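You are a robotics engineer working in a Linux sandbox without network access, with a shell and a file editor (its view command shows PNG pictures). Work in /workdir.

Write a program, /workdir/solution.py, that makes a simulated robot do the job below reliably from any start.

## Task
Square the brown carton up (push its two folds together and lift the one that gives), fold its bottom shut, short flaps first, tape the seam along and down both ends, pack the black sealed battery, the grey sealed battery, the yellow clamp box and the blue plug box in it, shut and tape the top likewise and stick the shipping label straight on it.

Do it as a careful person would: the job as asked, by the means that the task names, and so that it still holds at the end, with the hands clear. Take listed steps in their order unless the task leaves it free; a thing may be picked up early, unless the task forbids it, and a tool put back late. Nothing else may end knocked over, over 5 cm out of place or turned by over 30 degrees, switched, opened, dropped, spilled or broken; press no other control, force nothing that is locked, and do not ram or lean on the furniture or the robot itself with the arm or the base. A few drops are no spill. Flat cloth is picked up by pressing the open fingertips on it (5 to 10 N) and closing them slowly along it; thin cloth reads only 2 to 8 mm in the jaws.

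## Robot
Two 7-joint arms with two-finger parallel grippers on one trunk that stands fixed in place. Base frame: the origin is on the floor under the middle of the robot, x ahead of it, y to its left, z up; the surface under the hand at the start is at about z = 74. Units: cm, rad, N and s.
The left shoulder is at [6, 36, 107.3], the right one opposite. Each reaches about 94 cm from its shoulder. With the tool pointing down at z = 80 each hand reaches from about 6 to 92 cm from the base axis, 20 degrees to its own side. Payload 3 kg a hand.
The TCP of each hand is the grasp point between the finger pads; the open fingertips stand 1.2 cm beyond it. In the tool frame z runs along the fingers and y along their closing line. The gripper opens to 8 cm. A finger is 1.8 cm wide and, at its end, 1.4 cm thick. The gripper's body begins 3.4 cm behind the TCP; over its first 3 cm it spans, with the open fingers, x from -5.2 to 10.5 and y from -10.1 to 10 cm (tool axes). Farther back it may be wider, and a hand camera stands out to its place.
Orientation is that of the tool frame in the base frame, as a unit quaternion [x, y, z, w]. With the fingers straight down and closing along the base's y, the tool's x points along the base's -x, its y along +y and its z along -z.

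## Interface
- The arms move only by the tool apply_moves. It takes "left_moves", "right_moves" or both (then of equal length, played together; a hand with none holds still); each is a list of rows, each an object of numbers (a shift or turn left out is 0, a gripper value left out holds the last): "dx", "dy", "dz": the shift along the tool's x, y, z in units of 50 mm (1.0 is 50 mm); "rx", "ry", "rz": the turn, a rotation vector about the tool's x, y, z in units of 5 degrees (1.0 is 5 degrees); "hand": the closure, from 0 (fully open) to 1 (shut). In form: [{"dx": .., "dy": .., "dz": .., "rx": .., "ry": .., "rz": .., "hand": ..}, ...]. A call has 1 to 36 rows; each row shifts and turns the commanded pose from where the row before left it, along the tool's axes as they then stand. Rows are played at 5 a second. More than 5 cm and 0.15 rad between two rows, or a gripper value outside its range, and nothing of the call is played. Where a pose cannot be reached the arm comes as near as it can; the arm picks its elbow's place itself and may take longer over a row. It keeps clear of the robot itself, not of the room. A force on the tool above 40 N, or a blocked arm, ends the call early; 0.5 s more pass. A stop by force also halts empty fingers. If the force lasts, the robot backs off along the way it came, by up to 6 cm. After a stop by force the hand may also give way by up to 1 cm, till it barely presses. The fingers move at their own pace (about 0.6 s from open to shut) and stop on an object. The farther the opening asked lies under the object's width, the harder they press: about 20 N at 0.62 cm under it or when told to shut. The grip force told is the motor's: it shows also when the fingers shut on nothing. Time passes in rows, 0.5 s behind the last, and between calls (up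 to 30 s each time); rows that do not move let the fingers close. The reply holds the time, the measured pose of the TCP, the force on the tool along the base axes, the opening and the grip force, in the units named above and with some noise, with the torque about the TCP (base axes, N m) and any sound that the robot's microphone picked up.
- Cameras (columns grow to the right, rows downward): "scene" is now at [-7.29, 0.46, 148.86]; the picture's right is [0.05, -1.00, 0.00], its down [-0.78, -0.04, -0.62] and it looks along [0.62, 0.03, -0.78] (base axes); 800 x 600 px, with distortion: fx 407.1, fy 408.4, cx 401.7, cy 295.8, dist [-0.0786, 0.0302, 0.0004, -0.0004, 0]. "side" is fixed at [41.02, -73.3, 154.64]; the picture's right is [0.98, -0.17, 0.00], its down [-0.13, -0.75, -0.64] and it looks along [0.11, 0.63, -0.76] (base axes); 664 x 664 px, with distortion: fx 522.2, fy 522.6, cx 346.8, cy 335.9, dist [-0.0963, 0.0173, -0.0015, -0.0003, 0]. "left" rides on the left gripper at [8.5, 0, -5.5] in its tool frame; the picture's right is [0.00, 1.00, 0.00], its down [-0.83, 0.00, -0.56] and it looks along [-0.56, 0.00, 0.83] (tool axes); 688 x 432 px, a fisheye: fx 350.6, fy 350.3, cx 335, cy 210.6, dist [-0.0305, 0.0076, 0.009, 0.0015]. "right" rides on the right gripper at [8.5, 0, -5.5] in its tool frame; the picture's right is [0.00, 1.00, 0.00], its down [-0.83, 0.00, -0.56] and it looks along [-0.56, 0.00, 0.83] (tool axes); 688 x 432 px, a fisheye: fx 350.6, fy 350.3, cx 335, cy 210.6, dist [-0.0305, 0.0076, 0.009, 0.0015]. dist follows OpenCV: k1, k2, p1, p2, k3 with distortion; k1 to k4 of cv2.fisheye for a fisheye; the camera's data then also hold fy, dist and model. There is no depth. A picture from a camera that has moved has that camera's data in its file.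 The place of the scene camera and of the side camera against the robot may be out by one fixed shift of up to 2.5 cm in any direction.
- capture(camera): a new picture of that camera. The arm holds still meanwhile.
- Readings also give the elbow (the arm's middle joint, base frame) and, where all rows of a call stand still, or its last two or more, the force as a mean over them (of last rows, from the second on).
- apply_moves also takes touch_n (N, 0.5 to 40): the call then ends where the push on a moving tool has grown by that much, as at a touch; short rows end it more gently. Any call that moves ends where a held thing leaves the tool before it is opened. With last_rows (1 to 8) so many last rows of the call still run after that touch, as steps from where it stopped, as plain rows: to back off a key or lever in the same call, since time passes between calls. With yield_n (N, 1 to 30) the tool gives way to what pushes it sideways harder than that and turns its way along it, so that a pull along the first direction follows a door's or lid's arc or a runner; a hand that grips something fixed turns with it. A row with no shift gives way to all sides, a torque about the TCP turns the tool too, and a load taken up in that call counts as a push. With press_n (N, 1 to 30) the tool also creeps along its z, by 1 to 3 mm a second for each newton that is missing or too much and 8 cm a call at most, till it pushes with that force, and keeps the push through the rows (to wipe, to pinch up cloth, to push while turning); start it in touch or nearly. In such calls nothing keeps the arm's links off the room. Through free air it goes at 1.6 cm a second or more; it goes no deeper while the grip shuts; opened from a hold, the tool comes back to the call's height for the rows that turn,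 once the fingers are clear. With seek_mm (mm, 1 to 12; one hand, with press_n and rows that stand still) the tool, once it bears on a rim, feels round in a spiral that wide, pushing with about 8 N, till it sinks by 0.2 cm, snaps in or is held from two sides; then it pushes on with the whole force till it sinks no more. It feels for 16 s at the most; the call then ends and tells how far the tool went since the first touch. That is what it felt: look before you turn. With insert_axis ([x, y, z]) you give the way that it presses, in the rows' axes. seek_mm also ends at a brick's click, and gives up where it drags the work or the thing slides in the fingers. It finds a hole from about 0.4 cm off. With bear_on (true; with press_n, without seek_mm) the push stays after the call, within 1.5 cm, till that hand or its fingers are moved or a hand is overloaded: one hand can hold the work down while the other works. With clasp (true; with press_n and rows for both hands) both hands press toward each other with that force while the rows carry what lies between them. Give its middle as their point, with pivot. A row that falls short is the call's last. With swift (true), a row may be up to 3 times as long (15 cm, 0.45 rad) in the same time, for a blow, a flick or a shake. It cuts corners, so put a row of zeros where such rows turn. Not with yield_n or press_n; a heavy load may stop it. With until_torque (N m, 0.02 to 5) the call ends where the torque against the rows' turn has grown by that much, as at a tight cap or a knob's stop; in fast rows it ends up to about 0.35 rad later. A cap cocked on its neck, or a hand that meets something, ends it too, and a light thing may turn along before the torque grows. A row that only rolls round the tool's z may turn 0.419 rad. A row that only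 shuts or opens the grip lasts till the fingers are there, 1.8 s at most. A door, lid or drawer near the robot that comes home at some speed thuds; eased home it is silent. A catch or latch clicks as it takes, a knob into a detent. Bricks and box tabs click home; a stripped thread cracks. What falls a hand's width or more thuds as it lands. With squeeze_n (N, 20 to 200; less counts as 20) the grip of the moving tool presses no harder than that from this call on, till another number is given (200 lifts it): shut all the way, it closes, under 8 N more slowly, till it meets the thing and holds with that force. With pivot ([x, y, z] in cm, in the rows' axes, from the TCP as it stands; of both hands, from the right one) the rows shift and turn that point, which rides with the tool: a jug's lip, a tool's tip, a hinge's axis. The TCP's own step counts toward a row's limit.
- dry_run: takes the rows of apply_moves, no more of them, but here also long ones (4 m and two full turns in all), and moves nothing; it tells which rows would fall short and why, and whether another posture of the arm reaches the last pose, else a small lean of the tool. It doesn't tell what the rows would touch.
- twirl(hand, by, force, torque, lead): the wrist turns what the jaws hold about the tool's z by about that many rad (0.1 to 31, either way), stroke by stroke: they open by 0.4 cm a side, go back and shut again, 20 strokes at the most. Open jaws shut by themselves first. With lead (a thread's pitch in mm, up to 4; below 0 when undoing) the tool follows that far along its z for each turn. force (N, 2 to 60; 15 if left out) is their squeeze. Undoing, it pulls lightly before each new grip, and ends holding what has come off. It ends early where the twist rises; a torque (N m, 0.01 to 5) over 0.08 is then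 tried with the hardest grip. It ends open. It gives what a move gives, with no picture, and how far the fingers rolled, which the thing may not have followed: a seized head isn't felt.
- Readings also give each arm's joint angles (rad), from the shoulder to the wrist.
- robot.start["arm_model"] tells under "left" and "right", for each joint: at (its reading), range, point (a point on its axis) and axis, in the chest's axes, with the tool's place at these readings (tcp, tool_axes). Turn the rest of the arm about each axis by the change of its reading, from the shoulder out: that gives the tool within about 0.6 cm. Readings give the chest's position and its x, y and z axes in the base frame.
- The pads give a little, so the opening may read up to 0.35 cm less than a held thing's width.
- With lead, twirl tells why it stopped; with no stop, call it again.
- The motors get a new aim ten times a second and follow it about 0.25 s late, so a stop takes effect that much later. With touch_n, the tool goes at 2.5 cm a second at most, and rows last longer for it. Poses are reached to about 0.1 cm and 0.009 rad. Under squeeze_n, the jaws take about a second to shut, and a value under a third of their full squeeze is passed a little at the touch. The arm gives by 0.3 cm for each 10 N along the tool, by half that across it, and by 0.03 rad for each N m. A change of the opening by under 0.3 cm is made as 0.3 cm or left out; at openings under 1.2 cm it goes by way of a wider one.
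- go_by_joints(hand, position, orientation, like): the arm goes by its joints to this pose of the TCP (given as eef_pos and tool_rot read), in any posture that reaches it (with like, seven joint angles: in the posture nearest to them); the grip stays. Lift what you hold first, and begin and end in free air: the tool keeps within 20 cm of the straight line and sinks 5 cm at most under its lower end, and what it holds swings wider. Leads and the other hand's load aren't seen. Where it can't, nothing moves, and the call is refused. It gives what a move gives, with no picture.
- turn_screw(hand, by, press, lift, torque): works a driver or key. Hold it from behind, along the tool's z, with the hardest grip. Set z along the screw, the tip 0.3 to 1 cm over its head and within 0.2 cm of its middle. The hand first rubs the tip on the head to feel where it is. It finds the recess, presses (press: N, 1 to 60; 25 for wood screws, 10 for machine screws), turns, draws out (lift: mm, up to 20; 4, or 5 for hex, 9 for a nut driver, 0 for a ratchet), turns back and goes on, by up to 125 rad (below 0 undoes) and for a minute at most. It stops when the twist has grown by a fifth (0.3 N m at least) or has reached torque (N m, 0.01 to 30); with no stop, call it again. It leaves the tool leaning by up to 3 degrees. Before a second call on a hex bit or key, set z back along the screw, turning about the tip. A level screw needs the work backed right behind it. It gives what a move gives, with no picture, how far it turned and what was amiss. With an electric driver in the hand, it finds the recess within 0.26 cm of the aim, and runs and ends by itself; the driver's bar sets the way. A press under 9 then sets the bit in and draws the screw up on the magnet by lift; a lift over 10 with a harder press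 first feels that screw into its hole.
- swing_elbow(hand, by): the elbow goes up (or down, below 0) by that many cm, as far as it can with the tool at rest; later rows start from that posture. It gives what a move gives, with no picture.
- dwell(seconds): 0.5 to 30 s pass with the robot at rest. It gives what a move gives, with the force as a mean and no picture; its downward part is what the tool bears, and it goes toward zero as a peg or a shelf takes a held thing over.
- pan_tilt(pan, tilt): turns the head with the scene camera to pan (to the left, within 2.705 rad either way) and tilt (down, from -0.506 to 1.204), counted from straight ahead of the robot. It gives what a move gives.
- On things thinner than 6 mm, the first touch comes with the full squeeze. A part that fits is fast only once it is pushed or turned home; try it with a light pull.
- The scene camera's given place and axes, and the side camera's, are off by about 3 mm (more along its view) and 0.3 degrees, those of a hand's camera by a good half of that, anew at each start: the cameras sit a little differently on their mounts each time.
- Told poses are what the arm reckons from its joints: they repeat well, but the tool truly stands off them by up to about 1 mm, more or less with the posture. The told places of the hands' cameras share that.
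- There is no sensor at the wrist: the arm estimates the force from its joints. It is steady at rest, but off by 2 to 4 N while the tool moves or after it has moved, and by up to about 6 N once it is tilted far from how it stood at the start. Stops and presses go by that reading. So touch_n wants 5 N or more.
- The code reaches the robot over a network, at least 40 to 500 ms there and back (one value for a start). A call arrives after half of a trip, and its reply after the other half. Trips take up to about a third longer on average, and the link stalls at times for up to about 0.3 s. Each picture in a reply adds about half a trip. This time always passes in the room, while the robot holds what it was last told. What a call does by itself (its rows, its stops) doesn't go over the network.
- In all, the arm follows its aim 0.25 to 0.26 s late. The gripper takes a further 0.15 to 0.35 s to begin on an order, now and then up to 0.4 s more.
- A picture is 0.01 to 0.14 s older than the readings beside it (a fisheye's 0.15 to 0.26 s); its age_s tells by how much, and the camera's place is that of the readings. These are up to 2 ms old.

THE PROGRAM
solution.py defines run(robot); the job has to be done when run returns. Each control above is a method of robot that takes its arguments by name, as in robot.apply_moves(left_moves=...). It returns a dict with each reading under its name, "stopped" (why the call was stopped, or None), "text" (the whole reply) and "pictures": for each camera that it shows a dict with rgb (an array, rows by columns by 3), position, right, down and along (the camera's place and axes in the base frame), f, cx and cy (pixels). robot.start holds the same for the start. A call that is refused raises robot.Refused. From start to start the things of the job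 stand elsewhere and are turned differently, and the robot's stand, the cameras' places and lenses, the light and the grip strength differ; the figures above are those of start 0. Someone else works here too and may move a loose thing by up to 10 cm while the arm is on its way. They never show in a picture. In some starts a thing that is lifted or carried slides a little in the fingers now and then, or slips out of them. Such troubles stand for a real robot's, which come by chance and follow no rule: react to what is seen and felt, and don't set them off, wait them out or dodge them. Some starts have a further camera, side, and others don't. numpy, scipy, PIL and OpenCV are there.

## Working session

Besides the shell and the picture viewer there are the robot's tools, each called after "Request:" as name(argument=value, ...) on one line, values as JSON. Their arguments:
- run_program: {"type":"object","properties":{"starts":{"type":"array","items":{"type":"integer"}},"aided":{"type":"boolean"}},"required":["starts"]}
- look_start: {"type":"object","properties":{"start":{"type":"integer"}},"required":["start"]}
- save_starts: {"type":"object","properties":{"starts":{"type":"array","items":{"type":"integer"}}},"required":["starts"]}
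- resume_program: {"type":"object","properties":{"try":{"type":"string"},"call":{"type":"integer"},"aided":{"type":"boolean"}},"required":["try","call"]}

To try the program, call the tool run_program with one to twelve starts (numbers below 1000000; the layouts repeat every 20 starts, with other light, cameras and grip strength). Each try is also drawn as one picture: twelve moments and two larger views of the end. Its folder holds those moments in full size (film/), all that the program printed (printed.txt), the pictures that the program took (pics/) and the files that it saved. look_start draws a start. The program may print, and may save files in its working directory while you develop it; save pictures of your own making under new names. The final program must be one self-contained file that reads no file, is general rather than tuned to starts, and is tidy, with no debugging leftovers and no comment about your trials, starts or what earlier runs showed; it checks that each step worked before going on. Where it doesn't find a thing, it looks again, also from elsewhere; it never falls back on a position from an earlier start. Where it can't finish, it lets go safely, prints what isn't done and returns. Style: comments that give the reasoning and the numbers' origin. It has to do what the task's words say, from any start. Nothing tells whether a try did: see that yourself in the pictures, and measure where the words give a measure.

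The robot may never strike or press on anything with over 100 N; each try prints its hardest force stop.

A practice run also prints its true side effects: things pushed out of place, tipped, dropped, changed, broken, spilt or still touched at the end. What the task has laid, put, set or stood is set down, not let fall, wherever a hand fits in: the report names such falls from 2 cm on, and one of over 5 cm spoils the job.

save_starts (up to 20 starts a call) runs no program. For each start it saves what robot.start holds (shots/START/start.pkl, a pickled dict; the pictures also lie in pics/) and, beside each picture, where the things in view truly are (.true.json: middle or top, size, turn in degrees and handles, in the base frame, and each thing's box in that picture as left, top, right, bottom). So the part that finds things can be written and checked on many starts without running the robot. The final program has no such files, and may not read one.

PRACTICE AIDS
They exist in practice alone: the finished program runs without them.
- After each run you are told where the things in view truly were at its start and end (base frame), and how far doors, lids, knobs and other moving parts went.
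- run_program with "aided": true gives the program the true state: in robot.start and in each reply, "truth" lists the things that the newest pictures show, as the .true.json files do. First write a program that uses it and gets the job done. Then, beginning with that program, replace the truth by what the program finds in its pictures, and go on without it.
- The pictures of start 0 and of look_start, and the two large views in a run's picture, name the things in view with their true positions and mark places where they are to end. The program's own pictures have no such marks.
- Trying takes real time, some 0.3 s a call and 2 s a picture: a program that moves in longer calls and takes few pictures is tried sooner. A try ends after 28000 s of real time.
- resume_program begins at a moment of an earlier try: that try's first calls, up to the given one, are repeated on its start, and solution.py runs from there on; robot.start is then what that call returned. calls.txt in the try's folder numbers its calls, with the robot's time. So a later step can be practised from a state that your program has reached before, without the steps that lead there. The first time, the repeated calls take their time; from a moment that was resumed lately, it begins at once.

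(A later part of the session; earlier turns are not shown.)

```bash
cd /workdir; cat e8.py; echo -------; cat e10.py
```

```text
ITEMS=['black sealed battery','grey sealed battery','yellow clamp box','blue plug box']
def run(robot):
    b = Bot(robot)
    o,u,v = cframe(b)
    lay={37:13,49:5,58:17,46:15}[round(o[0])]
    x0,y0={13:(50,12),5:(52,14),17:(52,14),15:(52,12)}[lay]
    def P(a, bb, h): return o + a*u + bb*v + h*Z
    for n,to,yaw in {13:[(2,(72,48),0)],5:[(0,(76,48),0)],17:[(0,(78,50),0)],15:[(0,(75,46),90),(3,(64,50),90),(1,(78,30),0)]}[lay]:
        for i in range(2):
            if np.hypot(*(V(*T(b)[ITEMS[n]]['centre'][:2])-to))>2: move_item(b,ITEMS[n],to,yaw)
    b.go(left=(V(50,30,95),DOWN),step=4.5,turn=8)
    Rl=frame(-Z,x=-u); Rr=frame(-Z,x=u)
    b.go(left=[(P(-9,0,14),Rl),(P(-9,0,2.5),Rl)], right=[(P(11,0,14),Rr),(P(11,0,2.9),Rr)], hand=0, step=4.5); b.show()
    b.go(left=(P(-9,0,1.0),Rl), step=.3, touch_n=7)
    b.go(right=(P(11,0,1.0),Rr), step=.3, touch_n=7)
    pl,pr=b.pose('left')[0]-.35*Z,b.pose('right')[0]-.35*Z
    b.go(left=(pl,Rl),right=(pr,Rr)); st(b,'pressed')
    a=-90-math.degrees(math.atan2(u[1],u[0])); o2=V(x0,y0,74)
    def D(t): Q=rot(Z,a*t); c=o+(o2-o)*t; return (c+Q@(pl-o),Q@Rl),(c+Q@(pr-o),Q@Rr)
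    ts=(.25,.5,.75,1)
    b.go(left=[D(t)[0] for t in ts],right=[D(t)[1] for t in ts],step=1.5,turn=3); st(b,'drag')
    b.go(left=(D(1)[0][0]+9*Z,None),right=(D(1)[1][0]+9*Z,None))
    o,u,v = cframe(b)
    def RR(t): return frame(tilt(-u, t), x=-u+.01*Z)
    def RL(t): return frame(tilt(u, t), x=-u-.01*Z)
    C=(0.9,0,1.2); CL=(-0.9,0,1.2); M=(0,0,1.2)
    def Lp(t,a=-12.1,h=.12): return at(P(a,0,h+1.8*math.sin(math.radians(t))), RL(t), CL)
    b.go(left=[Lp(5,-12.6,8),Lp(5,-12.6,1.2)], right=[at(P(30.,0,9), RR(12), C),at(P(30.,0,2), RR(12), C)], hand=0.2, step=4, turn=8)
    b.go(left=Lp(5,-12.3), right=at(P(29.6,0,1.1), RR(12), C))
    b.go(right=at(P(27.5,0,1.1), RR(12), C), step=.25, touch_n=8)
    p,R=b.pose('right'); a0=(p+R@V(*C)-o)@u; print('a0',a0)
    A=a0-41.0
    def Rp(phi,th,dd=0,t=12,off=(0,0)):
        f=math.radians(phi); x,z=24+17*math.cos(f),17*math.sin(f); d=math.hypot(x,z)+dd; ps=math.atan2(z,x)+math.radians(th)
        return at(P(A+d*math.cos(ps)+off[0],0,.48+d*math.sin(ps)+off[1]),RR(t),C)
    b.go(right=[Rp(*a) for a in [(2,0,-.4),(4,.5,-.7),(8,1,-.7),(14,2,-.6),(22,2,-.4),(30,2,-.3)]], step=.5); st(b,30)
    if wall(b)<10: return
    ph=(40,50,60,70,76,81)
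    b.go(left=[Lp(t,-12.5) for t in (12,20,26,28,28,28)], right=[Rp(f,th,0,12-max(0,f-40)*.17) for f,th in zip(ph,(1,1,1,.7,.4,0))], step=1.5, turn=5); st(b,81)
    r=b.go(right=[b.cmd['right']]*4, press_n=10, bear_on=True); st(b,'press'); print(r['text'])
    b.go(left=[Lp(28,-14,1),Lp(20,-33,22)], step=3, turn=7); st(b,'left away'); b.show()
    p0,R0=b.cmd['right']=b.pose('right'); f0=math.radians(81)
    def arc(f,dz=0): f=math.radians(f); return (p0+17*(math.cos(f)-math.cos(f0))*u+(17*(math.sin(f)-math.sin(f0))+dz)*Z,R0)
    b.go(right=[arc(f) for f in (85,90,95,100)], step=1.5); st(b,100)
    for top in (132,137,142):
        ph=list(range(105,top,5))+[top]
        b.go(right=[arc(f,.15) for f in ph], step=1.5); st(b,top)
        b.go(right=[arc(f,.25) for f in ph[::-1]+[100,95,90]], step=1.5); st(b,90)
        b.go(right=[arc(88,.5),arc(88,1.2)], step=.3); b.still(n=5); st(b,'free')
        f=wall(b)
        if f>84 or top==142: break
        b.go(right=[arc(f,1.2),arc(f,0)], step=1); st(b,'again')
        b.go(right=[arc(g,0) for g in np.linspace(f,100,5)], step=1.5); st(b,100)
    b.go(right=(b.cmd['right'][0]+4*Z,None)); b.take(robot.dwell(seconds=4)); st(b,'dwell')
    if wall(b)<70: return
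    o,u,v = cframe(b)
    L,Rr=frame(u,x=Z),frame(-u,x=Z)
    def both(g,h): return dict(left=at(P(-12.35-g,0,h),L,M), right=at(P(12.35+g,0,h),Rr,M))
    b.go(left=(P(-24,0,22),frame(tilt(u,30),x=-v)), right=at(P(19,0,22),RR(45),M),step=4,turn=8)
    b.go(**both(5,14), hand=0.1, step=4,turn=8); b.go(**both(1,11.5), step=2); st(b,'near'); b.show()
    b.go(**both(-.4,11.5), step=.4); st(b,'clasp')
    l0,r0=b.cmd['left'],b.cmd['right']; c=P(0,0,8.85)
    def turn(p,a,h): Q=rot(-u,a); return (c+(h-8.85)*Z+Q@(p[0]-c),Q@p[1])
    for seq in ([(0,10.5),(15,13.7),(30,16),(45,17.4)],[(60,17.6),(75,16.8),(90,14.6)]):
        b.go(left=[turn(l0,*s) for s in seq], right=[turn(r0,*s) for s in seq], step=2.5, turn=5); st(b,'turn %s'%(seq[-1],))
    l1,r1=b.cmd['left'],b.cmd['right']
    b.go(left=(l1[0]-.9*Z,l1[1]), right=(r1[0]-.9*Z,r1[1]), step=.4); st(b,'down')
    b.go(left=(l1[0]-.9*Z-u*1.,l1[1]), right=(r1[0]-.9*Z+u*1.,r1[1]), step=.4); st(b,'release')
    b.go(left=(l1[0]-.9*Z-u*6,l1[1]), right=(r1[0]-.9*Z+u*6,r1[1]), step=2); st(b,'away')
    b.take(robot.dwell(seconds=3)); st(b,'dwell','scene'); print(th(b,'brown carton'))
-------
def run(robot):
    b = Bot(robot); c=V(49.4,3.25,74); H=9.95; HL=10.3
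    def go(tag,**k):
        r=b.go(**k)
        if tag not in ('over','above','up','low','out') or r['stopped']: sb(b,tag)
        return r['stopped']
    R0=frame(-Z,x=Y)
    def pin(s,x,a=0,r=6.8):
        q=rot(X,-s*a); return (c+x*X+s*8.68*Y+HL*Z+q@V(0,0,r),q@DOWN)
    go('52',right=pin(-1,-5,52),step=1,turn=4)
    b.grip('left',.6); go('off',left=pin(1,5,0,16),step=4); b.snap('scene'); sb(b,'','side'); print(box(b))
    def inb(x,h,roll=0,y=-2.65): return (c+V(x,y,h),rot(Y,-roll)@R0)
    def reach(roll): f=math.radians(abs(roll)); return 11.6-10.3*math.cos(f)+3.4*math.sin(f)
    for name,s,roll,far in (('yellow clamp box',1,0,1),('blue plug box',-1,18,1),('black sealed battery',-1,18,0),('grey sealed battery',1,3,0)):
        b.snap('scene'); t=T(b)[name]; p=V(*t['centre']); L,W,h=t['size']; d=1.0 if h>5 else .6
        a=yawv(t['yaw']); a=a if a@V(-1,1,0)>0 else -a; R=frame(-Z,x=a); g=V(p[0],p[1],74+h-d)
        if go('over',left=[(V(p[0],p[1],100),R),(g+5*Z,R)],hand=0,step=4.5,turn=8): return
        b.go(left=(g,R),step=2); b.still('left'); f0=b.force('left'); b.grip('left',1,squeeze_n=60)
        b.go(left=(V(p[0],p[1],101),R),step=4); b.still('left'); print(name,'weight',b.force('left')-f0,b.gap('left'))
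        f=math.radians(roll); z=.7+(h-d)*math.cos(f)+W/2*math.sin(f); x=reach(roll); top=.7+h
        if go('above',left=[inb(0,27,y=-3.5)],step=4,turn=8): return
        if go('in',left=[inb(0,11,y=-3.5),inb(0,z+2),inb(s*x,z+1,s*roll)],step=2,turn=5): return
        go('set',left=inb(s*x,z-.05,s*roll),step=.4)
        b.take(robot.apply_moves(left_moves=[dict(hand=k) for k in np.linspace(1-W/8,max(0,1-(W+(3 if roll>5 else .9))/8),4)]))
        if go('up',left=[inb(s*x,top+2.8,s*roll),inb(-s*.9,top+2)],step=1,turn=5): return
        if far:
            b.grip('left',1)
            if s>0:
                if go('low',left=[inb(-reach(20),top+2.2,-20),inb(-reach(20),top+.5,-20)],step=1,turn=5): return
                if go('mid',left=[inb(-1.0,top+.1,0)],step=.5,turn=4): return
            elif go('low',left=[inb(.9,top-.6)],step=1): return
            if go('push',left=[inb(s*1.3,top-.6,0 if s>0 else -4)],step=.6,turn=4): return
            b.take(robot.apply_moves(left_moves=[dict(hand=k) for k in np.linspace(.9,0,10)])); sb(b,'open'); b.grip('left',.5)
        go('out',left=[inb(0,top+2),inb(0,11,y=-3.3),inb(0,27,y=-3.3)],step=3); b.snap('left'); print(th(b,name))
    go('40',right=pin(-1,-5,38),step=1,turn=4); b.grip('right',.6)
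    go('off',right=[pin(-1,-5,38,14),(c-30*Y+28*Z,DOWN)],step=4,turn=8); b.snap('left'); sb(b,'','scene')
    for n in T(b):
        if n.endswith(('box','battery')): print(th(b,n))
```

```bash
cd /workdir; cat e11.py; echo -------; cat e12.py; echo ------; cat e9.py
```

```text
def run(robot):
    b = Bot(robot); c=V(49.25,3.4,74); top=10.48
    def go(tag,**k):
        r=b.go(**k); sb(b,tag); print('     ',np.round(roller(b)-c-top*Z,1),gtrue(b,c+top*Z),r.get('heard'),b.last['right_joint angles']); return r['stopped']
    g = T(b)['red tape gun']; gx=yawv(g['yaw']); G=frame(Z,x=gx)
    grip=V(*g['centre'])+G@V(-5.5,-1.83,0); R=frame(-Z,x=-gx)
    d=rot(Z,-52)@X; RL=frame(tilt(d,33),x=-d)
    def Hd(h): return at(c-7.5*X+(top+h)*Z,RL,(.9,0,1.2))
    b.go(right=[(grip+10*Z,R),(grip,R)],left=[Hd(12),Hd(6)],hand=0,step=4)
    b.grip('right',1,squeeze_n=200); b.go(left=Hd(.3),step=.8)
    b.go(left=[b.cmd['left']]*5,press_n=16,bear_on=True); sb(b,'press')
    def Gp(x,h,l=8,y=0): return gunpose(c+x*X+y*Y+(top+h)*Z,n=-l)
    if go('there',right=[(grip+12*Z,R),(grip+30*Z,R),Gp(17,17-top,8,-24),Gp(17,17-top),Gp(15,-5)],step=3): return
    if go('wall',right=Gp(13.1,-5),step=.4): return
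    if go('half',right=[Gp(13.1,-.3)]+[Gp(12.2+1.0*math.cos(a),1.0*math.sin(a)) for a in (.5,1,1.57)]+[Gp(1,1.05)],step=.7): return
    RL=frame(tilt(-Y,38),x=Y); p,Q=b.cmd['left']=b.pose('left')
    def Hd(h): return at(c-2*X+6.3*Y+(top+h)*Z,RL,(.9,0,1.2))
    if go('aside',left=[(p+3*Z,Q),(p+5*Z+6*Y,Q),Hd(4),Hd(.3)],step=2): return
    b.go(left=[b.cmd['left']]*5,press_n=14,bear_on=True)
    k=dict(step=.7,turn=3)
    if go(-12,right=[Gp(-5,1.05,20),Gp(-12.3,1.1,50)],**k): return
    if go('corner',right=[Gp(-13.2,.9,52),Gp(-13.9,0,55),Gp(-13.8,-.8,55),Gp(-13.2,-1.5,55)],**k): return
    if go('down',right=[Gp(-13.2,-7,55)],**k): return
    if go('cut',right=[Gp(-13.2,-7,39)],step=.6,turn=2): return
    if go('off',right=[Gp(-15,-7,39),Gp(-17,-3,35),Gp(-18,3,35,-4)],step=1): return
    p,Q=b.cmd['left']=b.pose('left')
    if go('back',right=[gunpose(V(40,-13,94),n=-25),gunpose(V(62,-20,92),n=-8),(grip+30*Z,R),(grip+1*Z,R)],left=[(p+5*Z,Q),(p+8*Z+12*Y,Q),(p+8*Z+16*Y,Q),(p+8*Z+16*Y,Q)],step=3.5): return
    b.go(right=(grip,R),step=.5); b.grip('right',.4); b.go(right=(grip+18*Z,R),step=4); b.snap('scene'); print(th(b,'red tape gun'))
    for s in (1,-1):
        r=b.go(left=[(c+V(0,14,24),frame(-Z,x=Y-X)),look_pose(c+V(s*24,8,22),c+V(s*12,0,6),s*X+.6*Y)] if s<0 else [look_pose(c+V(26,14,22),c+V(12,0,6),Y)],step=4,turn=8); b.snap('left')
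-------
def run(robot):
    b = Bot(robot); c=V(49.5,3.3,74); top=10.48; f=X; s=Y; edge=V(64.8,-25,81.5); t=27
    R=frame(tilt(f,t),x=s); up=f*math.cos(math.radians(t))+Z*math.sin(math.radians(t))
    def P(a,g,dz=.4,back=0):
        a=math.radians(a); return (edge+3.8*(1-math.cos(a))*f+3.8*math.sin(a)*Z+g/2*up+dz*R[:,2]-back*f,R)
    def log(tag,cam='right'):
        b.snap(cam); print(tag,th(b,'shipping label'),b.gap('right'),b.force('right'),b.last['stopped'] or '')
    b.go(left=(c+V(0,18,26),frame(-Z,x=Y)),right=[(P(0,4.2,back=3)[0]+8*Z,R)],step=4,turn=8,hand=1-4.2/8)
    b.go(right=[P(0,4.2,back=3),P(0,4.2,back=-.1)],step=1); log('in')
    b.go(right=[P(a,4.2,back=-.1) for a in (15,30)],step=.5); log(30)
    w=[(40,3.2),(50,2.2),(58,1.2),(63,.3),(63,0),(63,0)]
    rows=b.rows(b.cmd['right'],[P(*k) for k in w])
    for r,k in zip(rows,w): r['hand']=1-k[1]/8
    b.take(robot.apply_moves(right_moves=rows)); b.cmd['right']=P(63,0); b.grip('right',1,squeeze_n=40); log('shut')
    p=b.cmd['right'][0]
    b.go(right=[(p+d[0]*f+d[1]*Z,R) for d in ((1,2),(2,5),(2,9),(0,14))],step=1.2); log('up'); print(th(b,'label feeder'))
    def Q(x,h): return (c+V(x,-4.2,top+h),R)
    b.go(right=Q(-1,13),step=3); log('over')
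    for x,h in ((-1.5,9),(-2.5,6),(-3.5,3.3)):
        b.go(right=Q(x,h),step=1); log((x,h))
    RL=frame(tilt(-Y,30),x=Y)
    def L(x,h,y=-4.2): return at(c+V(x,y,top+h),RL,(.9,0,1.2))
    b.go(left=[L(4,8,4)],step=3,hand=1); log('left')
------
def run(robot):
    b = Bot(robot); c=V(49.5,3.3,74); top=10.48
    def log(tag,cam='right'):
        b.snap(cam); print(tag,th(b,'shipping label'),b.gap('right'),b.force('right'),b.last['stopped'] or '')
    def Rt(t): return frame(tilt(X,t),x=Y)
    def Q(x,h,t=27): return (c+V(x,-4.2,top+h),Rt(t))
    b.go(right=Q(1,13,40),step=3); log('over')
    b.go(right=[Q(0,8,40),Q(-2.5,5.5,35),Q(-3.5,3.3)],step=1); log('laid')
    def G(a,g,t,dz=0):
        a=math.radians(a); R=Rt(t); up=X*math.cos(math.radians(t))+Z*math.sin(math.radians(t))
        return (c+V(-1.9-3.8*math.cos(a),-4.2,top+3.8*math.sin(a)+dz)+g/2*up+.4*R[:,2],R)
    w=[(63,1.5,24),(63,3,19),(60,4.5,14),(56,6,9),(52,7.5,4),(48,7.5,0),(42,7.5,-4)]
    rows=b.rows(b.cmd['right'],[G(*k) for k in w])
    for r,k in zip(rows,w): r['hand']=1-k[1]/8
    b.take(robot.apply_moves(right_moves=rows)); b.cmd['right']=G(*w[-1]); log('open')
    b.go(right=G(33,7.5,-4),step=.2); log('low')
    b.go(right=G(33,7.5,-4,-1),step=.15,touch_n=10); b.show(); log('press')
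    p,R=b.cmd['right']
    b.go(right=[(p+.6*Z,R),(p+.6*Z-3.8*X,R)],step=.5); log('back')
    b.go(right=(p-.8*Z-3.8*X,R),step=.15,touch_n=10); log('press2')
    b.go(right=[(p+.6*Z-3.8*X,R),(p+.6*Z-7.5*X,R)],step=.5); log('back')
    b.go(right=(p-.8*Z-7.5*X,R),step=.15,touch_n=10); log('press3')
    b.go(right=Q(0,14,0),step=3); log('done'); b.snap('scene')
```

```bash
cd /workdir; for r in 024 038 039 044; do echo "=== $r"; awk '/^def run/,0' runs/${r}_start5/solution.py; done; ls runs; cat lg ld.py rv.py
```

```text
=== 024
def run(robot):
    b = Bot(robot); b.snap('scene'); c,yaw=box(b); sb(b,'start')
    p=c+8.68*X; R0=frame(-Z,x=-Y); c2=V(50,4,74); HL=18.65; H=18.3
    b.go(right=[(p+29.5*Z,R0),(p+25.6*Z,R0)],hand=.5,step=3,turn=8); b.grip('right',1,squeeze_n=30); sb(b,'pinch')
    def Q(a,h=25.6): q=rot(Z,-a); return (c+(c2-c)*min(1,a/90)+q@(p-c)+h*Z,q@R0)
    b.go(right=[Q(a) for a in list(range(15,91,15))],step=2.5,turn=5); sb(b,'yaw')
    c=c2; hinge=c-8.68*Y+HL*Z; p0,R0=Q(90)
    def B(a): q=rot(X,a); return (hinge+q@(p0-hinge)-.1*Z,q@R0)
    for a in (20,40,60): b.go(right=B(a),step=1,turn=4); sb(b,'out %d'%a)
    R=frame(tilt(-Y,15),x=-Y); b.grip('left',1)
    for s in (1,-1):
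        def F(a,r):
            a=math.radians(a); q=c+s*X*(12.17-r*math.sin(a)+.17*math.cos(a))+(H+r*math.cos(a)+.17*math.sin(a))*Z-1.5*Y
            return at(q+s*X*1.3,R,(-.9,0,1.2))
        b.go(left=[(F(-15,8)[0]+3*Z,R),F(-12,7.5)],step=3,turn=8)
        b.go(left=[F(a,r) for a,r in ((0,7.3),(15,7.2),(30,7),(45,6.8))],step=1.2); sb(b,45)
        b.go(left=[F(a,r) for a,r in ((60,6.8),(75,7),(90,7.3))],step=1.2); sb(b,90)
        for a,r in ((100,7.7),(110,8.1),(117,8.4)):
            r=b.go(left=F(a,r),step=.5,touch_n=12); sb(b,a)
            if r['stopped']: break
        b.take(robot.dwell(seconds=8 if s==1 else 3)); sb(b,'held')
        b.go(left=[F(a,r) for a,r in ((90,7.3),(70,7),(50,9),(30,12))],step=1.5); sb(b,'up','scene')
=== 038
def run(robot):
    b = Bot(robot); c=V(49.4,3.25,74)
    grip=V(46.03,-35.32,76.95); R=frame(-Z,x=-yawv(35)); p,RL=b.cmd['left']=b.pose('left')
    r=b.go(right=[gunpose(V(31,-4,98),n=-35),gunpose(V(40,-13,98),n=-25),gunpose(V(62,-20,92),n=-8),(grip+30*Z,R),(grip+1*Z,R)],left=[(p+5*Z,RL),(p+8*Z+12*Y,RL),(p+8*Z+16*Y,RL),(p+8*Z+16*Y,RL),(p+8*Z+16*Y,RL)],step=3.5)
    if r['stopped']: return
    b.go(right=(grip,R),step=.5); b.grip('right',.4); b.go(right=(grip+18*Z,R),step=4); b.snap('scene'); print(th(b,'red tape gun'))
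    def hh(th):
        t=math.radians(th); return max(12.35*math.sin(t)+11.2*math.cos(t),12.35*math.sin(t)-7.6*math.cos(t))
    def both(th,half,dz=0): 
        return [cp(sg,c+(hh(th)+dz)*Z,half,th-180,-30+52*th/180) for sg in (1,-1)]
    def go(tag,*a,**k):
        w=[both(*x) for x in a]; r=b.go(left=[x[0] for x in w],right=[x[1] for x in w],**k); sb(b,tag); print('   ',b.last['left_joint angles'],b.last['right_joint angles'],th(b,'brown carton')); return r['stopped']
    b.go(right=[(c-24*Y+24*Z,frame(tilt(Y,50),x=-X))],step=4,turn=8)
    if go('pre',(0,15,7),hand=.1,step=4,turn=8): return
    if go('near',(0,9.8),step=2): return
    if go('clasp',(0,8.45),step=.4): return
    for a in (range(0,91,15),range(105,181,15)):
        if go(a[-1],*[(t,8.45,1.2) for t in a],step=2,turn=6): return
    go('down',(180,8.45,0.1),step=.4); go('free',(180,9.6,.1),step=.5); go('away',(180,14,5),step=2); sb(b,'','scene side')
    for t in T(b).values():
        if t['name'].startswith('brown'): print({k:v for k,v in t.items() if k in('name','centre','pivot','top')})
=== 039
def run(robot):
    b = Bot(robot); c=V(49.45,3.25,74); H=9.95; HL=10.3
    def pin(s,x,a=0,r=6.8):
        q=rot(X,-s*a); return (c+x*X+s*8.68*Y+HL*Z+q@V(0,0,r),q@DOWN)
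    def go(tag,**k):
        r=b.go(**k); sb(b,tag); return r['stopped']
    if go('up',left=[(c+20*Y+24*Z,frame(tilt(-Y,40),x=-X)),pin(1,5,0,13)],right=[(c-20*Y+24*Z,frame(tilt(Y,40),x=-X)),pin(-1,-5,0,13)],hand=.5,step=4,turn=8): return
    if go('down',left=pin(1,5),right=pin(-1,-5),step=2): return
    b.take(robot.apply_moves(left_moves=[dict(hand=1)],right_moves=[dict(hand=1)],squeeze_n=60))
    if go('62',right=[pin(-1,-5,a) for a in (15,30,45,62)],step=1,turn=4): return
    b.take(robot.dwell(seconds=5))
    go('32',right=[pin(-1,-5,a) for a in (47,32)],step=1,turn=4)
    b.take(robot.apply_moves(left_moves=[dict(hand=.6)],right_moves=[dict(hand=.6)]))
    go('off',left=[pin(1,5,0,14),pin(1,5,0,16)],right=[pin(-1,-5,32,14),(c-30*Y+28*Z,DOWN)],step=4,turn=8)
    b.snap('scene'); sb(b,'splayed','side'); c,yaw=box(b); print(c,yaw)
    R0=frame(-Z,x=Y)
    def inb(x,h,roll=0,y=-2.65): return (c+V(x,y,h),rot(Y,-roll)@R0)
    for name,s,far in (('yellow clamp box',1,1),('blue plug box',-1,1),('black sealed battery',1,0),('grey sealed battery',-1,None)):
        b.snap('scene'); t=T(b)[name]; p=V(*t['centre']); L,W,h=t['size']; d=1.0 if h>5 else .6
        a=yawv(t['yaw']); a=a if a@V(-1,1,0)>0 else -a; R=frame(-Z,x=a); g=V(p[0],p[1],74+h-d)
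        if go('over',left=[(V(p[0],p[1],100),R),(g+5*Z,R)],hand=0,step=4.5,turn=8): return
        b.go(left=(g,R),step=2); b.still('left'); f0=b.force('left'); b.grip('left',1,squeeze_n=60)
        b.go(left=(V(p[0],p[1],101),R),step=4); b.still('left'); print(name,'weight',b.force('left')-f0,b.gap('left'))
        z=.7+h-d
        if go('above',left=[inb(0,27,y=-3.5)],step=4,turn=8): return
        if go('in',left=[inb(0,11,y=-3.5),inb(0,z+2),inb(s*.9,z+1)],step=2): return
        go('set',left=inb(s*.9,z-.1),step=.4)
        b.grip('left',1-(W+1.2)/8)
        if far is None: go('out',left=[inb(s*.9,z+3),inb(0,11,y=-3.3),inb(0,24,y=-3.3)],step=2); break
        b.go(left=inb(s*.9,.7+h+1.8),step=2); b.grip('left',1)
        x=.9-W/2-1.9; zp=3.9 if h<5 else 4.6
        if go('roll',left=[inb(s*x,.7+h+2.1,-s*24)],step=1,turn=5): return
        if go('low',left=[inb(s*x,zp+.3,-s*24)],step=1): return
        if go('push',left=[inb(s*1.0,zp,0)],step=.6,turn=4): return
        if far:
            b.take(robot.apply_moves(left_moves=[dict(hand=k) for k in np.linspace(.9,0,10)])); sb(b,'open'); b.grip('left',.5)
        go('out',left=[inb(0,zp+1),inb(0,11,y=-3.3),inb(0,27,y=-3.3)],step=3); b.snap('left'); print(th(b,name))
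    b.snap('left'); sb(b)
    for n in T(b):
        if n.endswith(('box','battery')): print(th(b,n))
=== 044
def run(robot):
    b = Bot(robot); c=V(49.25,3.3,74); H=9.95; HL=H+.35
    def go(tag,**k):
        r=b.go(**k); sb(b,tag); return r['stopped']
    def J(): print('   ',b.last['left_joint angles'],b.last['right_joint angles'])
    R=frame(tilt(Y,20),x=Y)
    if go('park',left=(c+22*Y+(H+18)*Z,frame(-Z,x=Y-X)),right=(c-14*Y+(H+16)*Z,R),hand=1,step=4.5,turn=8): return
    for s in (1,-1):
        def F(a,r=8.6,dz=0):
            a=math.radians(a); return at(c+s*X*(12.17-r*math.sin(a))+(H+r*math.cos(a)+dz)*Z,R,(-.9,0,1.2))
        b.go(right=[F(0,12),F(0,9.3)],step=3,turn=8)
        if go(108,right=[F(a,8.6,-.3) for a in (0,5,10,20,30,45,60,75,90,100,108)],step=.8): return
        b.take(robot.dwell(seconds=3))
        go('up',right=[F(a,r) for a,r in ((90,8.6),(70,8.6),(50,10),(30,13))],step=1.5); J()
    Rh=frame(tilt(Y,25),x=Y)
    def Hd(h): return at(c-2.8*Y+(H+h)*Z,Rh,(-.9,0,1.2))
    b.go(right=[Hd(12),Hd(5)],hand=0,step=3)
    go('hold',right=Hd(-.2),step=1)
    d=rot(Z,-35)@X; Re=frame(tilt(d,20),x=-d)
    def E(a,r=8.6,dz=-.3):
        a=math.radians(a); return at(c-9.5*X+Y*(8.68-r*math.sin(a))+Z*(HL+r*math.cos(a)+dz),Re,(.9,0,1.2))
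    if go('over',left=[E(0,13),E(0,9.5)],step=3): return
    J()
    if go(44,left=[E(k) for k in (0,5,10,20,30,44)],step=.8): return
    Rp=frame(tilt(Y,50),x=Y)
    def P(a,r=6.8):
        a=math.radians(a)
        return at(c+4*X-Y*(8.68-r*math.sin(a)+.18*math.cos(a))+Z*(HL+r*math.cos(a)+.18*math.sin(a)),Rp,(.9 if a<math.radians(40) else -.9,0,1.2))
    if go('out',right=[(Hd(6)[0]-2*Y,None),(Hd(14)[0]-8*Y,None),P(-50,14)],step=4,turn=8): return
    b.grip('right',.7)
    if go(89,left=[E(k) for k in (52,60,70,80)]+[E(89,8.4,.1)],right=[P(-50,14)]*3+[P(-50,10),P(-50,7.2)],step=.8): return
    b.take(robot.dwell(seconds=3))
    Rq=frame(tilt(-Y,30),x=Y)
    def Q(h,y=3,x=-2): return at(c+x*X+y*Y+Z*(HL+.18+h),Rq,(.9,0,1.2))
    if go('over',left=[E(70,8.6,.2),E(50,9,.3),E(40,13),Q(11,6),Q(6,3.5)],step=3): return
    go('down',left=[Q(3,3.5),Q(.2)],step=.8)
    b.go(left=[b.cmd['left']]*5, press_n=8, bear_on=True); sb(b,'press'); J()
    for a in ((-35,-15,0),(15,30,45),(60,75,88)):
        if go(a[-1],right=[P(k,6.8 if k<50 else 6) for k in a],step=1): return
    b.take(robot.dwell(seconds=5)); b.cmd['left']=b.pose('left')
    go('free',right=[P(*a) for a in [(70,6),(52,6),(30,7),(10,10),(0,16)]],left=[Q(h,y) for h,y in ((1,3),(3,3.5),(6,5),(9,7),(12,9))],step=2)
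    b.go(right=(V(45,-30,100),DOWN),left=(V(45,25,100),frame(-Z,x=Y-X)),step=4.5,turn=8); sb(b,'free','scene side'); print(th(b,'red tape gun'),box(b))
002_start0
003_start0
004_start0
005_start0
006_start13
007_start13
007_start17
008_start0
008_start1
008_start13
009_start0
009_start1
009_start13
011_start13
011_start33
011_start53
011_start73
012_start13
012_start33
013_start13
013_start33
013_start53
013_start73
014_start13
014_start33
014_start53
014_start73
015_start15
015_start17
015_start33
015_start5
016_start15
016_start5
017_start5
018_start5
019_start5
020_start5
021_start5
022_start5
023_start5
024_start5
025_start5
026_start5
027_start5
028_start5
029_start5
030_start5
031_start5
032_start5
033_start5
034_start5
035_start5
036_start5
037_start5
038_start5
039_start5
040_start5
041_start5
042_start5
043_start5
044_start5
045_start5
046_start5
047_start5
048_start5
049_start5
#!/bin/bash
cat $(ls -d /workdir/runs/* | tail -1)/log.txt | sed 's/fb=90 //;s/kb=90 //;s/lb=90 //;s/rb=90 //;s/w=87 //;s/kt=-32 //' | cut -c1-${1:-150}
import json,glob,cv2,numpy as np
from base import *
from camlib import Cam
def load(f):
    d=json.load(open(f[:-4]+'.json')); d['rgb']=cv2.imread(f); return Cam(d)
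def yawv(d): return V(math.cos(math.radians(d)), math.sin(math.radians(d)), 0)
def pics(cam,run=None):
    run=sorted(glob.glob('runs/'+(run or '')+'*'))[-1]; return [load(f) for f in sorted(glob.glob(run+'/pics/*_%s.png'%cam))]
def br(im,k=1.5): return np.clip(im*k,0,255).astype(np.uint8)
import sys,glob,cv2,numpy as np,os
# usage: rv.py out cols width rot pattern...   (latest run if run='L')
def latest(k=0): return sorted(glob.glob('runs/*'))[-1-k]
if __name__=='__main__':
    from mont import mont
    run=sys.argv[1]; run=latest() if run=='L' else glob.glob('runs/'+run+'*')[0]
    cols=int(sys.argv[2]); w=int(sys.argv[3]) or None
    fs=[]
    for p in sys.argv[4:]: fs+=sorted(glob.glob(run+'/'+p))
    print(run,[os.path.basename(f) for f in fs])
    mont(fs,'v/a.png',cols,w)
```

```bash
cd /workdir; cat kin.py col.py; cat runs/044_start5/log.txt; cat runs/038_start5/log.txt | cut -c1-200; cat runs/024_start5/log.txt | cut -c1-200
```

```text
import pickle, numpy as np, math
from base import *
from scipy.optimize import least_squares
S0=pickle.load(open('/workdir/shots/0/start.pkl','rb'))
CH=np.array(S0['chest position'])
def rod(a,t):
    K=np.array([[0,-a[2],a[1]],[a[2],0,-a[0]],[-a[1],a[0],0]]); return np.eye(3)+math.sin(t)*K+(1-math.cos(t))*K@K
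class Arm:
    def __init__(s,h):
        m=S0['arm_model'][h]; s.at=np.array(m['at']); s.rng=np.array(m['range']); s.pt=np.array(m['point'])+CH
        s.ax=np.array([unit(a) for a in m['axis']]); s.tcp=np.array(m['tcp'])+CH; s.T=Rot.from_matrix(np.array(m['tool_axes']).T).as_matrix()
    def fk(s,q):
        R=np.eye(3); t=np.zeros(3); P=[]; A=[]
        for i in range(7):
            P.append(R@s.pt[i]+t); A.append(R@s.ax[i])
            Q=rod(s.ax[i],q[i]-s.at[i]); t=t+R@(s.pt[i]-Q@s.pt[i]); R=R@Q
        return R@s.tcp+t, R@s.T, np.array(P), np.array(A)
    def margin(s,q): return np.minimum(q-s.rng[:,0], s.rng[:,1]-q)
    def step(s,q,p,R,n=8):
        for _ in range(n):
            a,B,P,A=s.fk(q); e=np.r_[(p-a)/30, Rot.from_matrix(R@B.T).as_rotvec()]
            J=np.vstack([np.cross(A,a-P).T/30, A.T]); Ji=J.T@np.linalg.inv(J@J.T+1e-4*np.eye(6))
            lo=np.maximum(0,0.6-(q-s.rng[:,0])); hi=np.maximum(0,0.6-(s.rng[:,1]-q))
            g=(lo-hi)*0.3+0.004*(s.at-q)
            dq=Ji@e+(np.eye(7)-Ji@J)@g; dq*=min(1,0.3/np.abs(dq).max())
            q=np.clip(q+dq,s.rng[:,0],s.rng[:,1])
        a,B,P,A=s.fk(q)
        return q, np.linalg.norm(p-a), math.degrees(Rot.from_matrix(R@B.T).magnitude())
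    def follow(s,way,q=None,verbose=True):
        q=s.at.copy() if q is None else q; p,R=s.fk(q)[:2]; out=[]
        for a,B in way:
            w=Rot.from_matrix(R.T@B).as_rotvec(); n=max(1,math.ceil(np.linalg.norm(a-p)/3),math.ceil(np.linalg.norm(w)/.12)); we=wr=0; mm=9
            for k in range(1,n+1):
                q,e,r=s.step(q,p+(a-p)*k/n,R@Rot.from_rotvec(w*k/n).as_matrix()); we=max(we,e); wr=max(wr,r); mm=min(mm,s.margin(q).min())
            p,R=a,B; P=s.fk(q)[2]; out.append((we,wr,mm))
            if verbose: print(np.round(a,0),'err %.1f %.0f'%(we,wr),'q',np.round(q,2),'m%d %.2f'%(s.margin(q).argmin()+1,mm),'elb',np.round(P[3]),'wr',np.round(P[4]))
        s.q=q; return np.array(out)
LA,RA=Arm('left'),Arm('right')
def tilt(d, t): return d*math.sin(math.radians(t)) - Z*math.cos(math.radians(t))
from base import *
def tilt(d, t): return d*math.sin(math.radians(t)) - Z*math.cos(math.radians(t))
def at(p, R, off): return (p - R @ V(*off), R)
def bx(name,p,R,lo,hi):
    lo,hi=V(*lo),V(*hi); return (name,p+R@((lo+hi)/2),R,(hi-lo)/2)
def hand(pose,gap=0,n=''):
    p,R=pose; g=gap/2
    return [bx(n+'f1',p,R,(-.9,g,-1.5),(.9,g+1.4,1.2)),bx(n+'f2',p,R,(-.9,-g-1.4,-1.5),(.9,-g,1.2)),
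      bx(n+'f1b',p,R,(-1.05,g,-3.4),(1.05,g+2.7,-1.5)),bx(n+'f2b',p,R,(-1.05,-g-2.7,-3.4),(1.05,-g,-1.5)),
      bx(n+'body',p,R,(-2,-10.3,-11),(2,10.3,-3.4)),bx(n+'small',p,R,(-5.2,-2.5,-8.3),(-2,2.5,-4.7)),
      bx(n+'cam',p,R,(7.7,-1.2,-8.5),(10.7,1.2,-5.3)),bx(n+'brk',p,R,(2,-1.2,-10),(8,1.2,-7.5)),bx(n+'wrist',p,R,(-4.4,-4.4,-30),(4.4,4.4,-11))]
def carton(c,H,fl=(0,0,0,0),R=np.eye(3),base=0):
    # fl: +Y long, -Y long, +X short, -X short
    o=[]
    for s,a in ((1,fl[0]),(-1,fl[1])):
        o.append(bx('wL%d'%s,c,R,(-12.35,s*8.68-.18,base),(12.35,s*8.68+.18,H+.35)))
        o.append(bx('fL%d'%s,c+R@V(0,s*8.68,H+.35),R@rot(X,s*a),(-12,-.18,0),(12,.18,8.6)))
    for s,a in ((1,fl[2]),(-1,fl[3])):
        o.append(bx('wS%d'%s,c,R,(s*12.17-.18,-8.85,base),(s*12.17+.18,8.85,H)))
        o.append(bx('fS%d'%s,c+R@V(s*12.17,0,H),R@rot(Y,-s*a),(-.18,-8.2,0),(.18,8.2,8.6)))
    return o
def pts(b,d=.6):
    _,c,R,h=b; g=[np.linspace(-k,k,max(2,int(2*k/d)+2)) for k in h]; P=np.stack(np.meshgrid(*g),-1).reshape(-1,3)
    P=P[(np.abs(np.abs(P)-h)<1e-6).any(1)]; return c+P@R.T
def sd(P,b):
    _,c,R,h=b; q=np.abs((P-c)@R)-h; return np.linalg.norm(np.maximum(q,0),axis=1)+np.minimum(q.max(1),0)
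def clear(A,B,skip=()):
    best=(99,'','')
    for a in A:
        if any(a[0].endswith(s) for s in skip): continue
        P=None
        for b in B:
            if np.linalg.norm(a[1]-b[1])-np.linalg.norm(a[3])-np.linalg.norm(b[3])>min(best[0],6): continue
            if P is None: P=pts(a)
            d=min(sd(P,b).min(),sd(pts(b),a).min())
            if d<best[0]: best=(round(d,1),a[0],b[0])
    return '%.1f %s/%s'%best
def gunpose(p,T=-X,n=-38,grip=(-5.5,-1.83)):
    """tool pose and gun frame with the roller's axis at p; surface normal n deg in the gun frame points down"""
    a=math.radians(-n); gx=-Z*math.cos(a)-T*math.sin(a); gz=np.cross(Z,T); G=frame(gz,x=gx)
    o=p-G@V(14.2,-4.98,0); return (o+G@V(*grip,0),frame(-gz,x=-gx)),(o,G)
def gun(oG):
    o,G=oG; o2=o+G@V(3.73,.97,0)
    return [bx('handle',o,G,(-15.4,-3.1,-1.6),(-2,-.6,1.6))]+[bx('roll',o2,G@rot(Z,a),(-5.2,-1.4,-2.9),(5.2,1.4,2.9)) for a in range(0,180,30)]+[bx('neck',o+G@V(14.2,-4.98,0),G@rot(Z,142),(-1.2,-1.4,-2.9),(8,1.4,2.9))]
park B[48.9, 3.3, 74.9] y0 kb=90 kt=-34 rt=-2 w=87 | [-0.2, -0.4, 0.1] [-0.8, 0.8, -1.0] 
108 B[48.9, 3.3, 74.8] y0 fb=90 kb=90 kt=-34 lb=90 rb=90 rt=115 | [-0.2, -0.6, 1.2] [0.6, 0.7, 2.6] 
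up B[48.9, 3.3, 74.8] y0 fb=90 kb=90 kt=-34 rb=90 rt=66 | [-0.4, -0.5, 0.6] [-0.4, 0.4, -1.0] 
    [-0.684, -0.384, 0.902, 2.466, 0.368, 0.953, -0.826] [0.827, 0.297, -0.195, 2.023, 0.543, 0.689, 1.82]
108 B[48.9, 3.3, 74.8] y0 fb=90 kb=90 kt=-34 lb=90 lt=112 rt=82 w=87 | [-1.1, 0.5, -0.3] [0.4, 0.3, 6.7] 
up B[48.9, 3.3, 74.8] y0 fb=90 kb=90 kt=-34 lb=90 lt=64 rt=66 w=87 | [-1.4, 0.5, -0.1] [-0.9, 0.1, -1.5] 
    [-0.682, -0.382, 0.901, 2.466, 0.368, 0.953, -0.826] [0.951, 0.066, -0.164, 2.353, 0.522, 0.534, 1.936]
hold B[48.9, 3.3, 74.8] y0 fb=90 kb=90 kt=-34 lb=90 lt=93 rb=90 rt=94 | [-1.4, -0.1, 0.2] [-1.8, -0.7, 2.5] 
over B[48.9, 3.3, 74.8] y0 fb=90 kb=90 kt=-34 lb=90 lt=93 rb=90 rt=94 | [0.0, 0.3, 1.5] [-2.1, 1.0, 2.1] 
    [-0.309, -0.466, 1.108, 2.78, 1.021, 0.4, -0.705] [0.824, 0.377, -0.124, 2.236, 1.026, 0.438, 1.361]
44 B[48.9, 3.3, 74.8] y0 fb=90 ft=46 kb=90 kt=-34 lt=93 rb=90 rt=94 w=87 | [-2.0, -1.1, 9.2] [-1.1, 0.5, 3.5] 
out B[48.9, 3.3, 74.8] y0 fb=90 ft=46 kt=-34 lb=90 lt=89 rt=85 w=87 | [-2.1, -1.3, 8.8] [-0.4, 0.5, 0.2] 
89 B[48.9, 3.3, 74.8] y0 fb=90 ft=89 kb=90 kt=-34 lb=90 lt=90 rt=90 w=87 | [0.2, -2.1, 3.9] [0.1, 0.4, -0.7] 
over B[48.9, 3.3, 74.8] y0 fb=90 ft=49 kb=90 kt=-34 lb=90 lt=89 rt=85 w=87 | [0.2, 0.5, 0.9] [-0.4, 0.1, -0.2] 
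down B[48.9, 3.3, 74.8] y0 fb=90 ft=87 kb=90 kt=-34 lb=90 lt=90 rt=90 w=87 | [-2.4, -0.2, 5.1] [-0.6, 0.1, -0.2] 
press B[48.9, 3.3, 74.8] y0 fb=90 ft=90 kb=90 kt=-34 lb=90 lt=90 rt=90 w=87 | [-0.6, 3.0, 7.6] [-0.5, 0.0, -0.3] 
    [-0.162, 0.321, 0.768, 2.45, 0.937, 0.276, -1.904] [0.658, 0.283, -0.393, 2.332, 1.438, 0.939, 0.707]
0 B[48.9, 3.3, 74.8] y0 fb=90 ft=90 kb=90 kt=-1 lb=90 lt=90 rt=90 w=87 | [0.0, 3.2, 6.6] [-1.7, -3.4, -0.8] 
45 B[48.9, 3.4, 74.8] y0 fb=90 ft=90 kb=90 kt=43 lb=90 lt=90 rt=90 w=87 | [-1.0, 5.4, 7.0] [-0.1, -7.5, 0.6] 
88 B[48.9, 3.4, 74.8] y0 fb=90 ft=90 kt=88 lt=90 rb=90 rt=90 w=87 | [-0.5, 3.0, 7.6] [0.9, 1.8, 5.4] 
free B[48.9, 3.4, 74.8] y0 fb=90 ft=53 kt=50 lb=90 lt=89 rt=89 w=87 | [-0.3, 1.1, -1.0] [-0.3, -1.5, -0.7] 
free B[48.9, 3.4, 74.8] y0 fb=90 ft=53 kt=50 lb=90 lt=89 rt=89 w=87 | [1.5, -0.2, 0.0] [-1.0, 0.2, -0.6] 
{'centre': [49.3, -30.9, 76.9], 'yaw': 35.0, 'tilt': 0, 'size': [30.7, 12.5, 5.8], 'handles': [[42.7, -37.7, 76.9]]} (array([48.9,  3.4, 74. ]), 0.0)
{'centre': [49.3, -30.9, 76.9], 'yaw': 35.0, 'tilt': 0, 'size': [30.7, 12.5, 5.8], 'handles': [[42.7, -37.7, 76.9]]}
pre B[49.6, 3.3, 92.1] y180 fb=90 kb=90 kt=2 rb=90 | [-0.4, 0.8, -0.9] [-0.7, -0.5, -0.5] 
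    [-1.527, 1.471, 1.339, 2.553, -0.777, 0.604, -1.133] [1.796, -1.468, -1.819, 2.531, -0.895, 0.464, -0.963] {'centre': [49.7, 11.9, 87.6], 'yaw': 180.0, 'tilt': 90, 'size': [24.0, 10.1, 0.4]}
near B[49.6, 3.3, 92.1] y180 fb=90 kb=90 kt=2 rb=90 | [-0.3, 1.1, 1.0] [-0.1, -0.6, 0.5] 
    [-1.309, 1.478, 1.148, 2.487, -0.885, 0.4, -1.122] [2.03, -1.473, -2.002, 2.429, -0.998, 0.269, -0.939] {'centre': [49.7, 11.9, 87.6], 'yaw': 180.0, 'tilt': 90, 'size': [24.0, 10.1, 0.4]}
clasp B[49.8, 3.2, 92.1] y180 fb=90 kb=90 kt=2 rb=90 | [-1.7, 14.5, 0.3] [-1.0, -12.4, 0.3] 
    [-1.276, 1.466, 1.145, 2.482, -0.892, 0.367, -1.098] [2.065, -1.461, -2.005, 2.417, -1.004, 0.243, -0.913] {'centre': [49.8, 11.9, 87.6], 'yaw': 180.0, 'tilt': 90, 'size': [24.0, 10.1, 0.4]}
90 fb=90 kb=90 kt=2 rb=90 | [0.4, 12.7, 3.8] [0.8, -13.7, -4.5] 
    [-1.285, 1.522, 1.161, 2.41, 0.264, 0.572, -0.616] [2.042, -1.504, -1.934, 2.388, 0.464, 0.422, -0.731] {'centre': [52.6, 11.8, 86.6], 'yaw': 70.0, 'tilt': 89, 'size': [24.0, 10.1, 0.4]}
180 TILT87 fb=90 kb=90 kt=2 rb=90 | [-1.0, 12.5, 1.8] [-0.7, -11.5, 0.3] 
    [-1.016, 1.018, 1.133, 2.443, 0.855, 0.396, 0.639] [2.288, -1.068, -1.972, 2.375, 1.047, 0.291, 0.541] {'centre': [49.1, 11.8, 79.2], 'yaw': 0.0, 'tilt': 87, 'size': [24.0, 10.1, 0.4]}
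down fb=90 kb=90 kt=2 rb=90 | [-0.8, 10.0, 5.7] [1.7, -12.1, 4.8] 
    [-0.998, 1.045, 1.108, 2.429, 0.852, 0.386, 0.614] [2.3, -1.089, -1.991, 2.363, 1.038, 0.288, 0.525] {'centre': [49.2, 11.9, 79.2], 'yaw': 0.0, 'tilt': 90, 'size': [24.0, 10.1, 0.4]}
free fb=90 kb=90 kt=2 rb=90 | [0.1, -0.5, -0.5] [-0.3, -0.2, -0.3] 
    [-1.009, 1.028, 1.1, 2.433, 0.841, 0.408, 0.621] [2.29, -1.075, -2.004, 2.372, 1.025, 0.309, 0.534] {'centre': [49.1, 11.9, 79.2], 'yaw': 0.0, 'tilt': 90, 'size': [24.0, 10.1, 0.4]}
away fb=90 kb=90 kt=2 rb=90 | [-0.5, 0.3, 0.3] [-0.5, 0.4, 0.0] 
    [-1.176, 0.85, 1.185, 2.498, 0.822, 0.565, 0.703] [2.117, -0.89, -1.918, 2.466, 0.986, 0.447, 0.648] {'centre': [49.1, 11.9, 79.2], 'yaw': 0.0, 'tilt': 90, 'size': [24.0, 10.1, 0.4]}
 fb=90 kb=90 kt=2 rb=90 w=87 | [-0.5, 0.3, 0.3] [-0.5, 0.4, 0.0] 
{'name': 'brown carton', 'centre': [49.1, 11.9, 79.2]}
{'name': 'brown carton front top flap', 'centre': [49.1, 12.0, 88.6], 'pivot': [49.1, 11.9, 84.3]}
{'name': 'brown carton back top flap', 'centre': [49.8, -5.3, 88.6], 'pivot': [49.8, -5.4, 84.3]}
{'name': 'brown carton back wall', 'centre': [49.8, -5.4, 79.2], 'pivot': [61.8, -5.2, 79.2]}
{'name': 'brown carton front bottom flap', 'centre': [49.1, 7.6, 74.2], 'pivot': [49.1, 11.9, 74.2]}
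{'name': 'brown carton back bottom flap', 'centre': [49.8, -1.1, 74.2], 'pivot': [49.8, -5.4, 74.2]}
{'name': 'brown carton left top flap', 'centre': [37.3, 3.2, 88.2], 'pivot': [37.3, 3.2, 83.9]}
{'name': 'brown carton right top flap', 'centre': [61.6, 3.3, 88.2], 'pivot': [61.6, 3.3, 83.9]}
{'name': 'brown carton left wall', 'centre': [37.3, 3.2, 79.2], 'pivot': [37.8, -5.3, 79.2]}
{'name': 'brown carton right wall', 'centre': [61.6, 3.2, 79.2], 'pivot': [61.1, 11.7, 79.2]}
{'name': 'brown carton right bottom flap', 'centre': [57.3, 3.1, 74.6], 'pivot': [61.6, 3.3, 74.6]}
start  | [0.5, 0.6, 0.1] [-0.1, 0.7, -0.1] 
pinch  | [0.2, 1.1, -0.6] [-2.0, -0.7, -0.8] 
yaw B[50.4, 4.1, 92.1] y-180 w=88 | [-0.1, 1.1, 0.7] [-2.6, -1.2, 2.2] 
out 20 B[60.7, 2.5, 93.9] y180 TILT105 kb=-4 w=87 | [-0.5, 0.9, 1.6] [-3.2, -0.8, 1.5] 
out 40 B[60.8, 1.6, 96.0] y180 TILT125 kb=-4 w=87 | [-1.1, 0.9, 1.0] [-0.5, -0.2, 0.3] 
out 60 B[60.8, 0.0, 97.9] y-180 TILT145 kb=-5 w=86 | [-1.2, 1.3, 0.0] [-0.8, 0.6, -0.5] 
45 B[56.2, -5.3, 93.3] y180 TILT140 kb=36 lb=-8 rb=-1 w=104 | [-6.0, 23.3, 20.2] [4.0, -23.4, -14.5] 
90 B[55.4, -5.2, 92.3] y180 TILT139 kb=29 lb=-7 rb=-1 w=108 | [-0.8, 6.5, 2.7] [0.2, -4.3, -0.4] row 3 (left hand): F passed its limit at 40 N (the readings
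100 B[55.0, -5.1, 91.6] y178 TILT136 kb=22 lb=-6 rb=-1 w=111 | [-2.7, 5.0, 5.6] [1.2, -4.7, -0.2] row 5 (left hand): F changed by as much as was asked; the c
held B[55.0, -5.1, 91.6] y178 TILT136 kb=21 lb=-6 rb=-1 w=111 | [-2.7, 6.2, 5.9] [0.8, -6.8, 0.2] 
up B[53.4, -5.6, 90.6] y175 TILT136 ft=-1 kb=17 lb=-7 rb=-1 rt=1 w=121 | [-1.9, 4.9, 6.1] [2.7, -5.8, -0.2] 
45 B[61.9, -3.5, 95.2] y178 TILT146 kb=7 kt=1 lb=-1 rb=-1 rt=1 w=88 | [-0.5, 1.9, 2.5] [-0.9, -1.0, -0.3] 
90 B[68.9, -4.8, 94.4] y177 TILT148 kb=7 lb=-1 rb=-1 w=65 | [-1.5, 0.0, 1.7] [0.4, -0.2, -0.4] 
100 B[68.9, -4.8, 94.3] y177 TILT148 kb=7 lb=-1 rb=-1 w=65 | [-0.5, -0.3, 2.8] [-1.4, -0.6, -0.5] 
110 B[68.9, -4.8, 94.3] y177 TILT148 kb=7 lb=-1 rb=-1 w=65 | [0.3, 0.0, 0.8] [-1.4, -0.5, -0.3] 
117 B[68.9, -4.8, 94.3] y177 TILT148 kb=7 lb=-1 rb=-1 w=65 | [0.4, 0.3, 2.1] [-1.4, -0.5, -0.5] 
held B[68.9, -4.8, 94.3] y177 TILT148 kb=7 lb=-1 rb=-1 w=65 | [0.5, 0.5, 2.0] [-1.7, -0.5, -0.4] 
up B[68.9, -4.8, 94.3] y177 kb=7 lb=-1 rb=-1 w=65 | [-0.5, -0.3, -0.5] [-0.5, 0.1, -0.4] 
```

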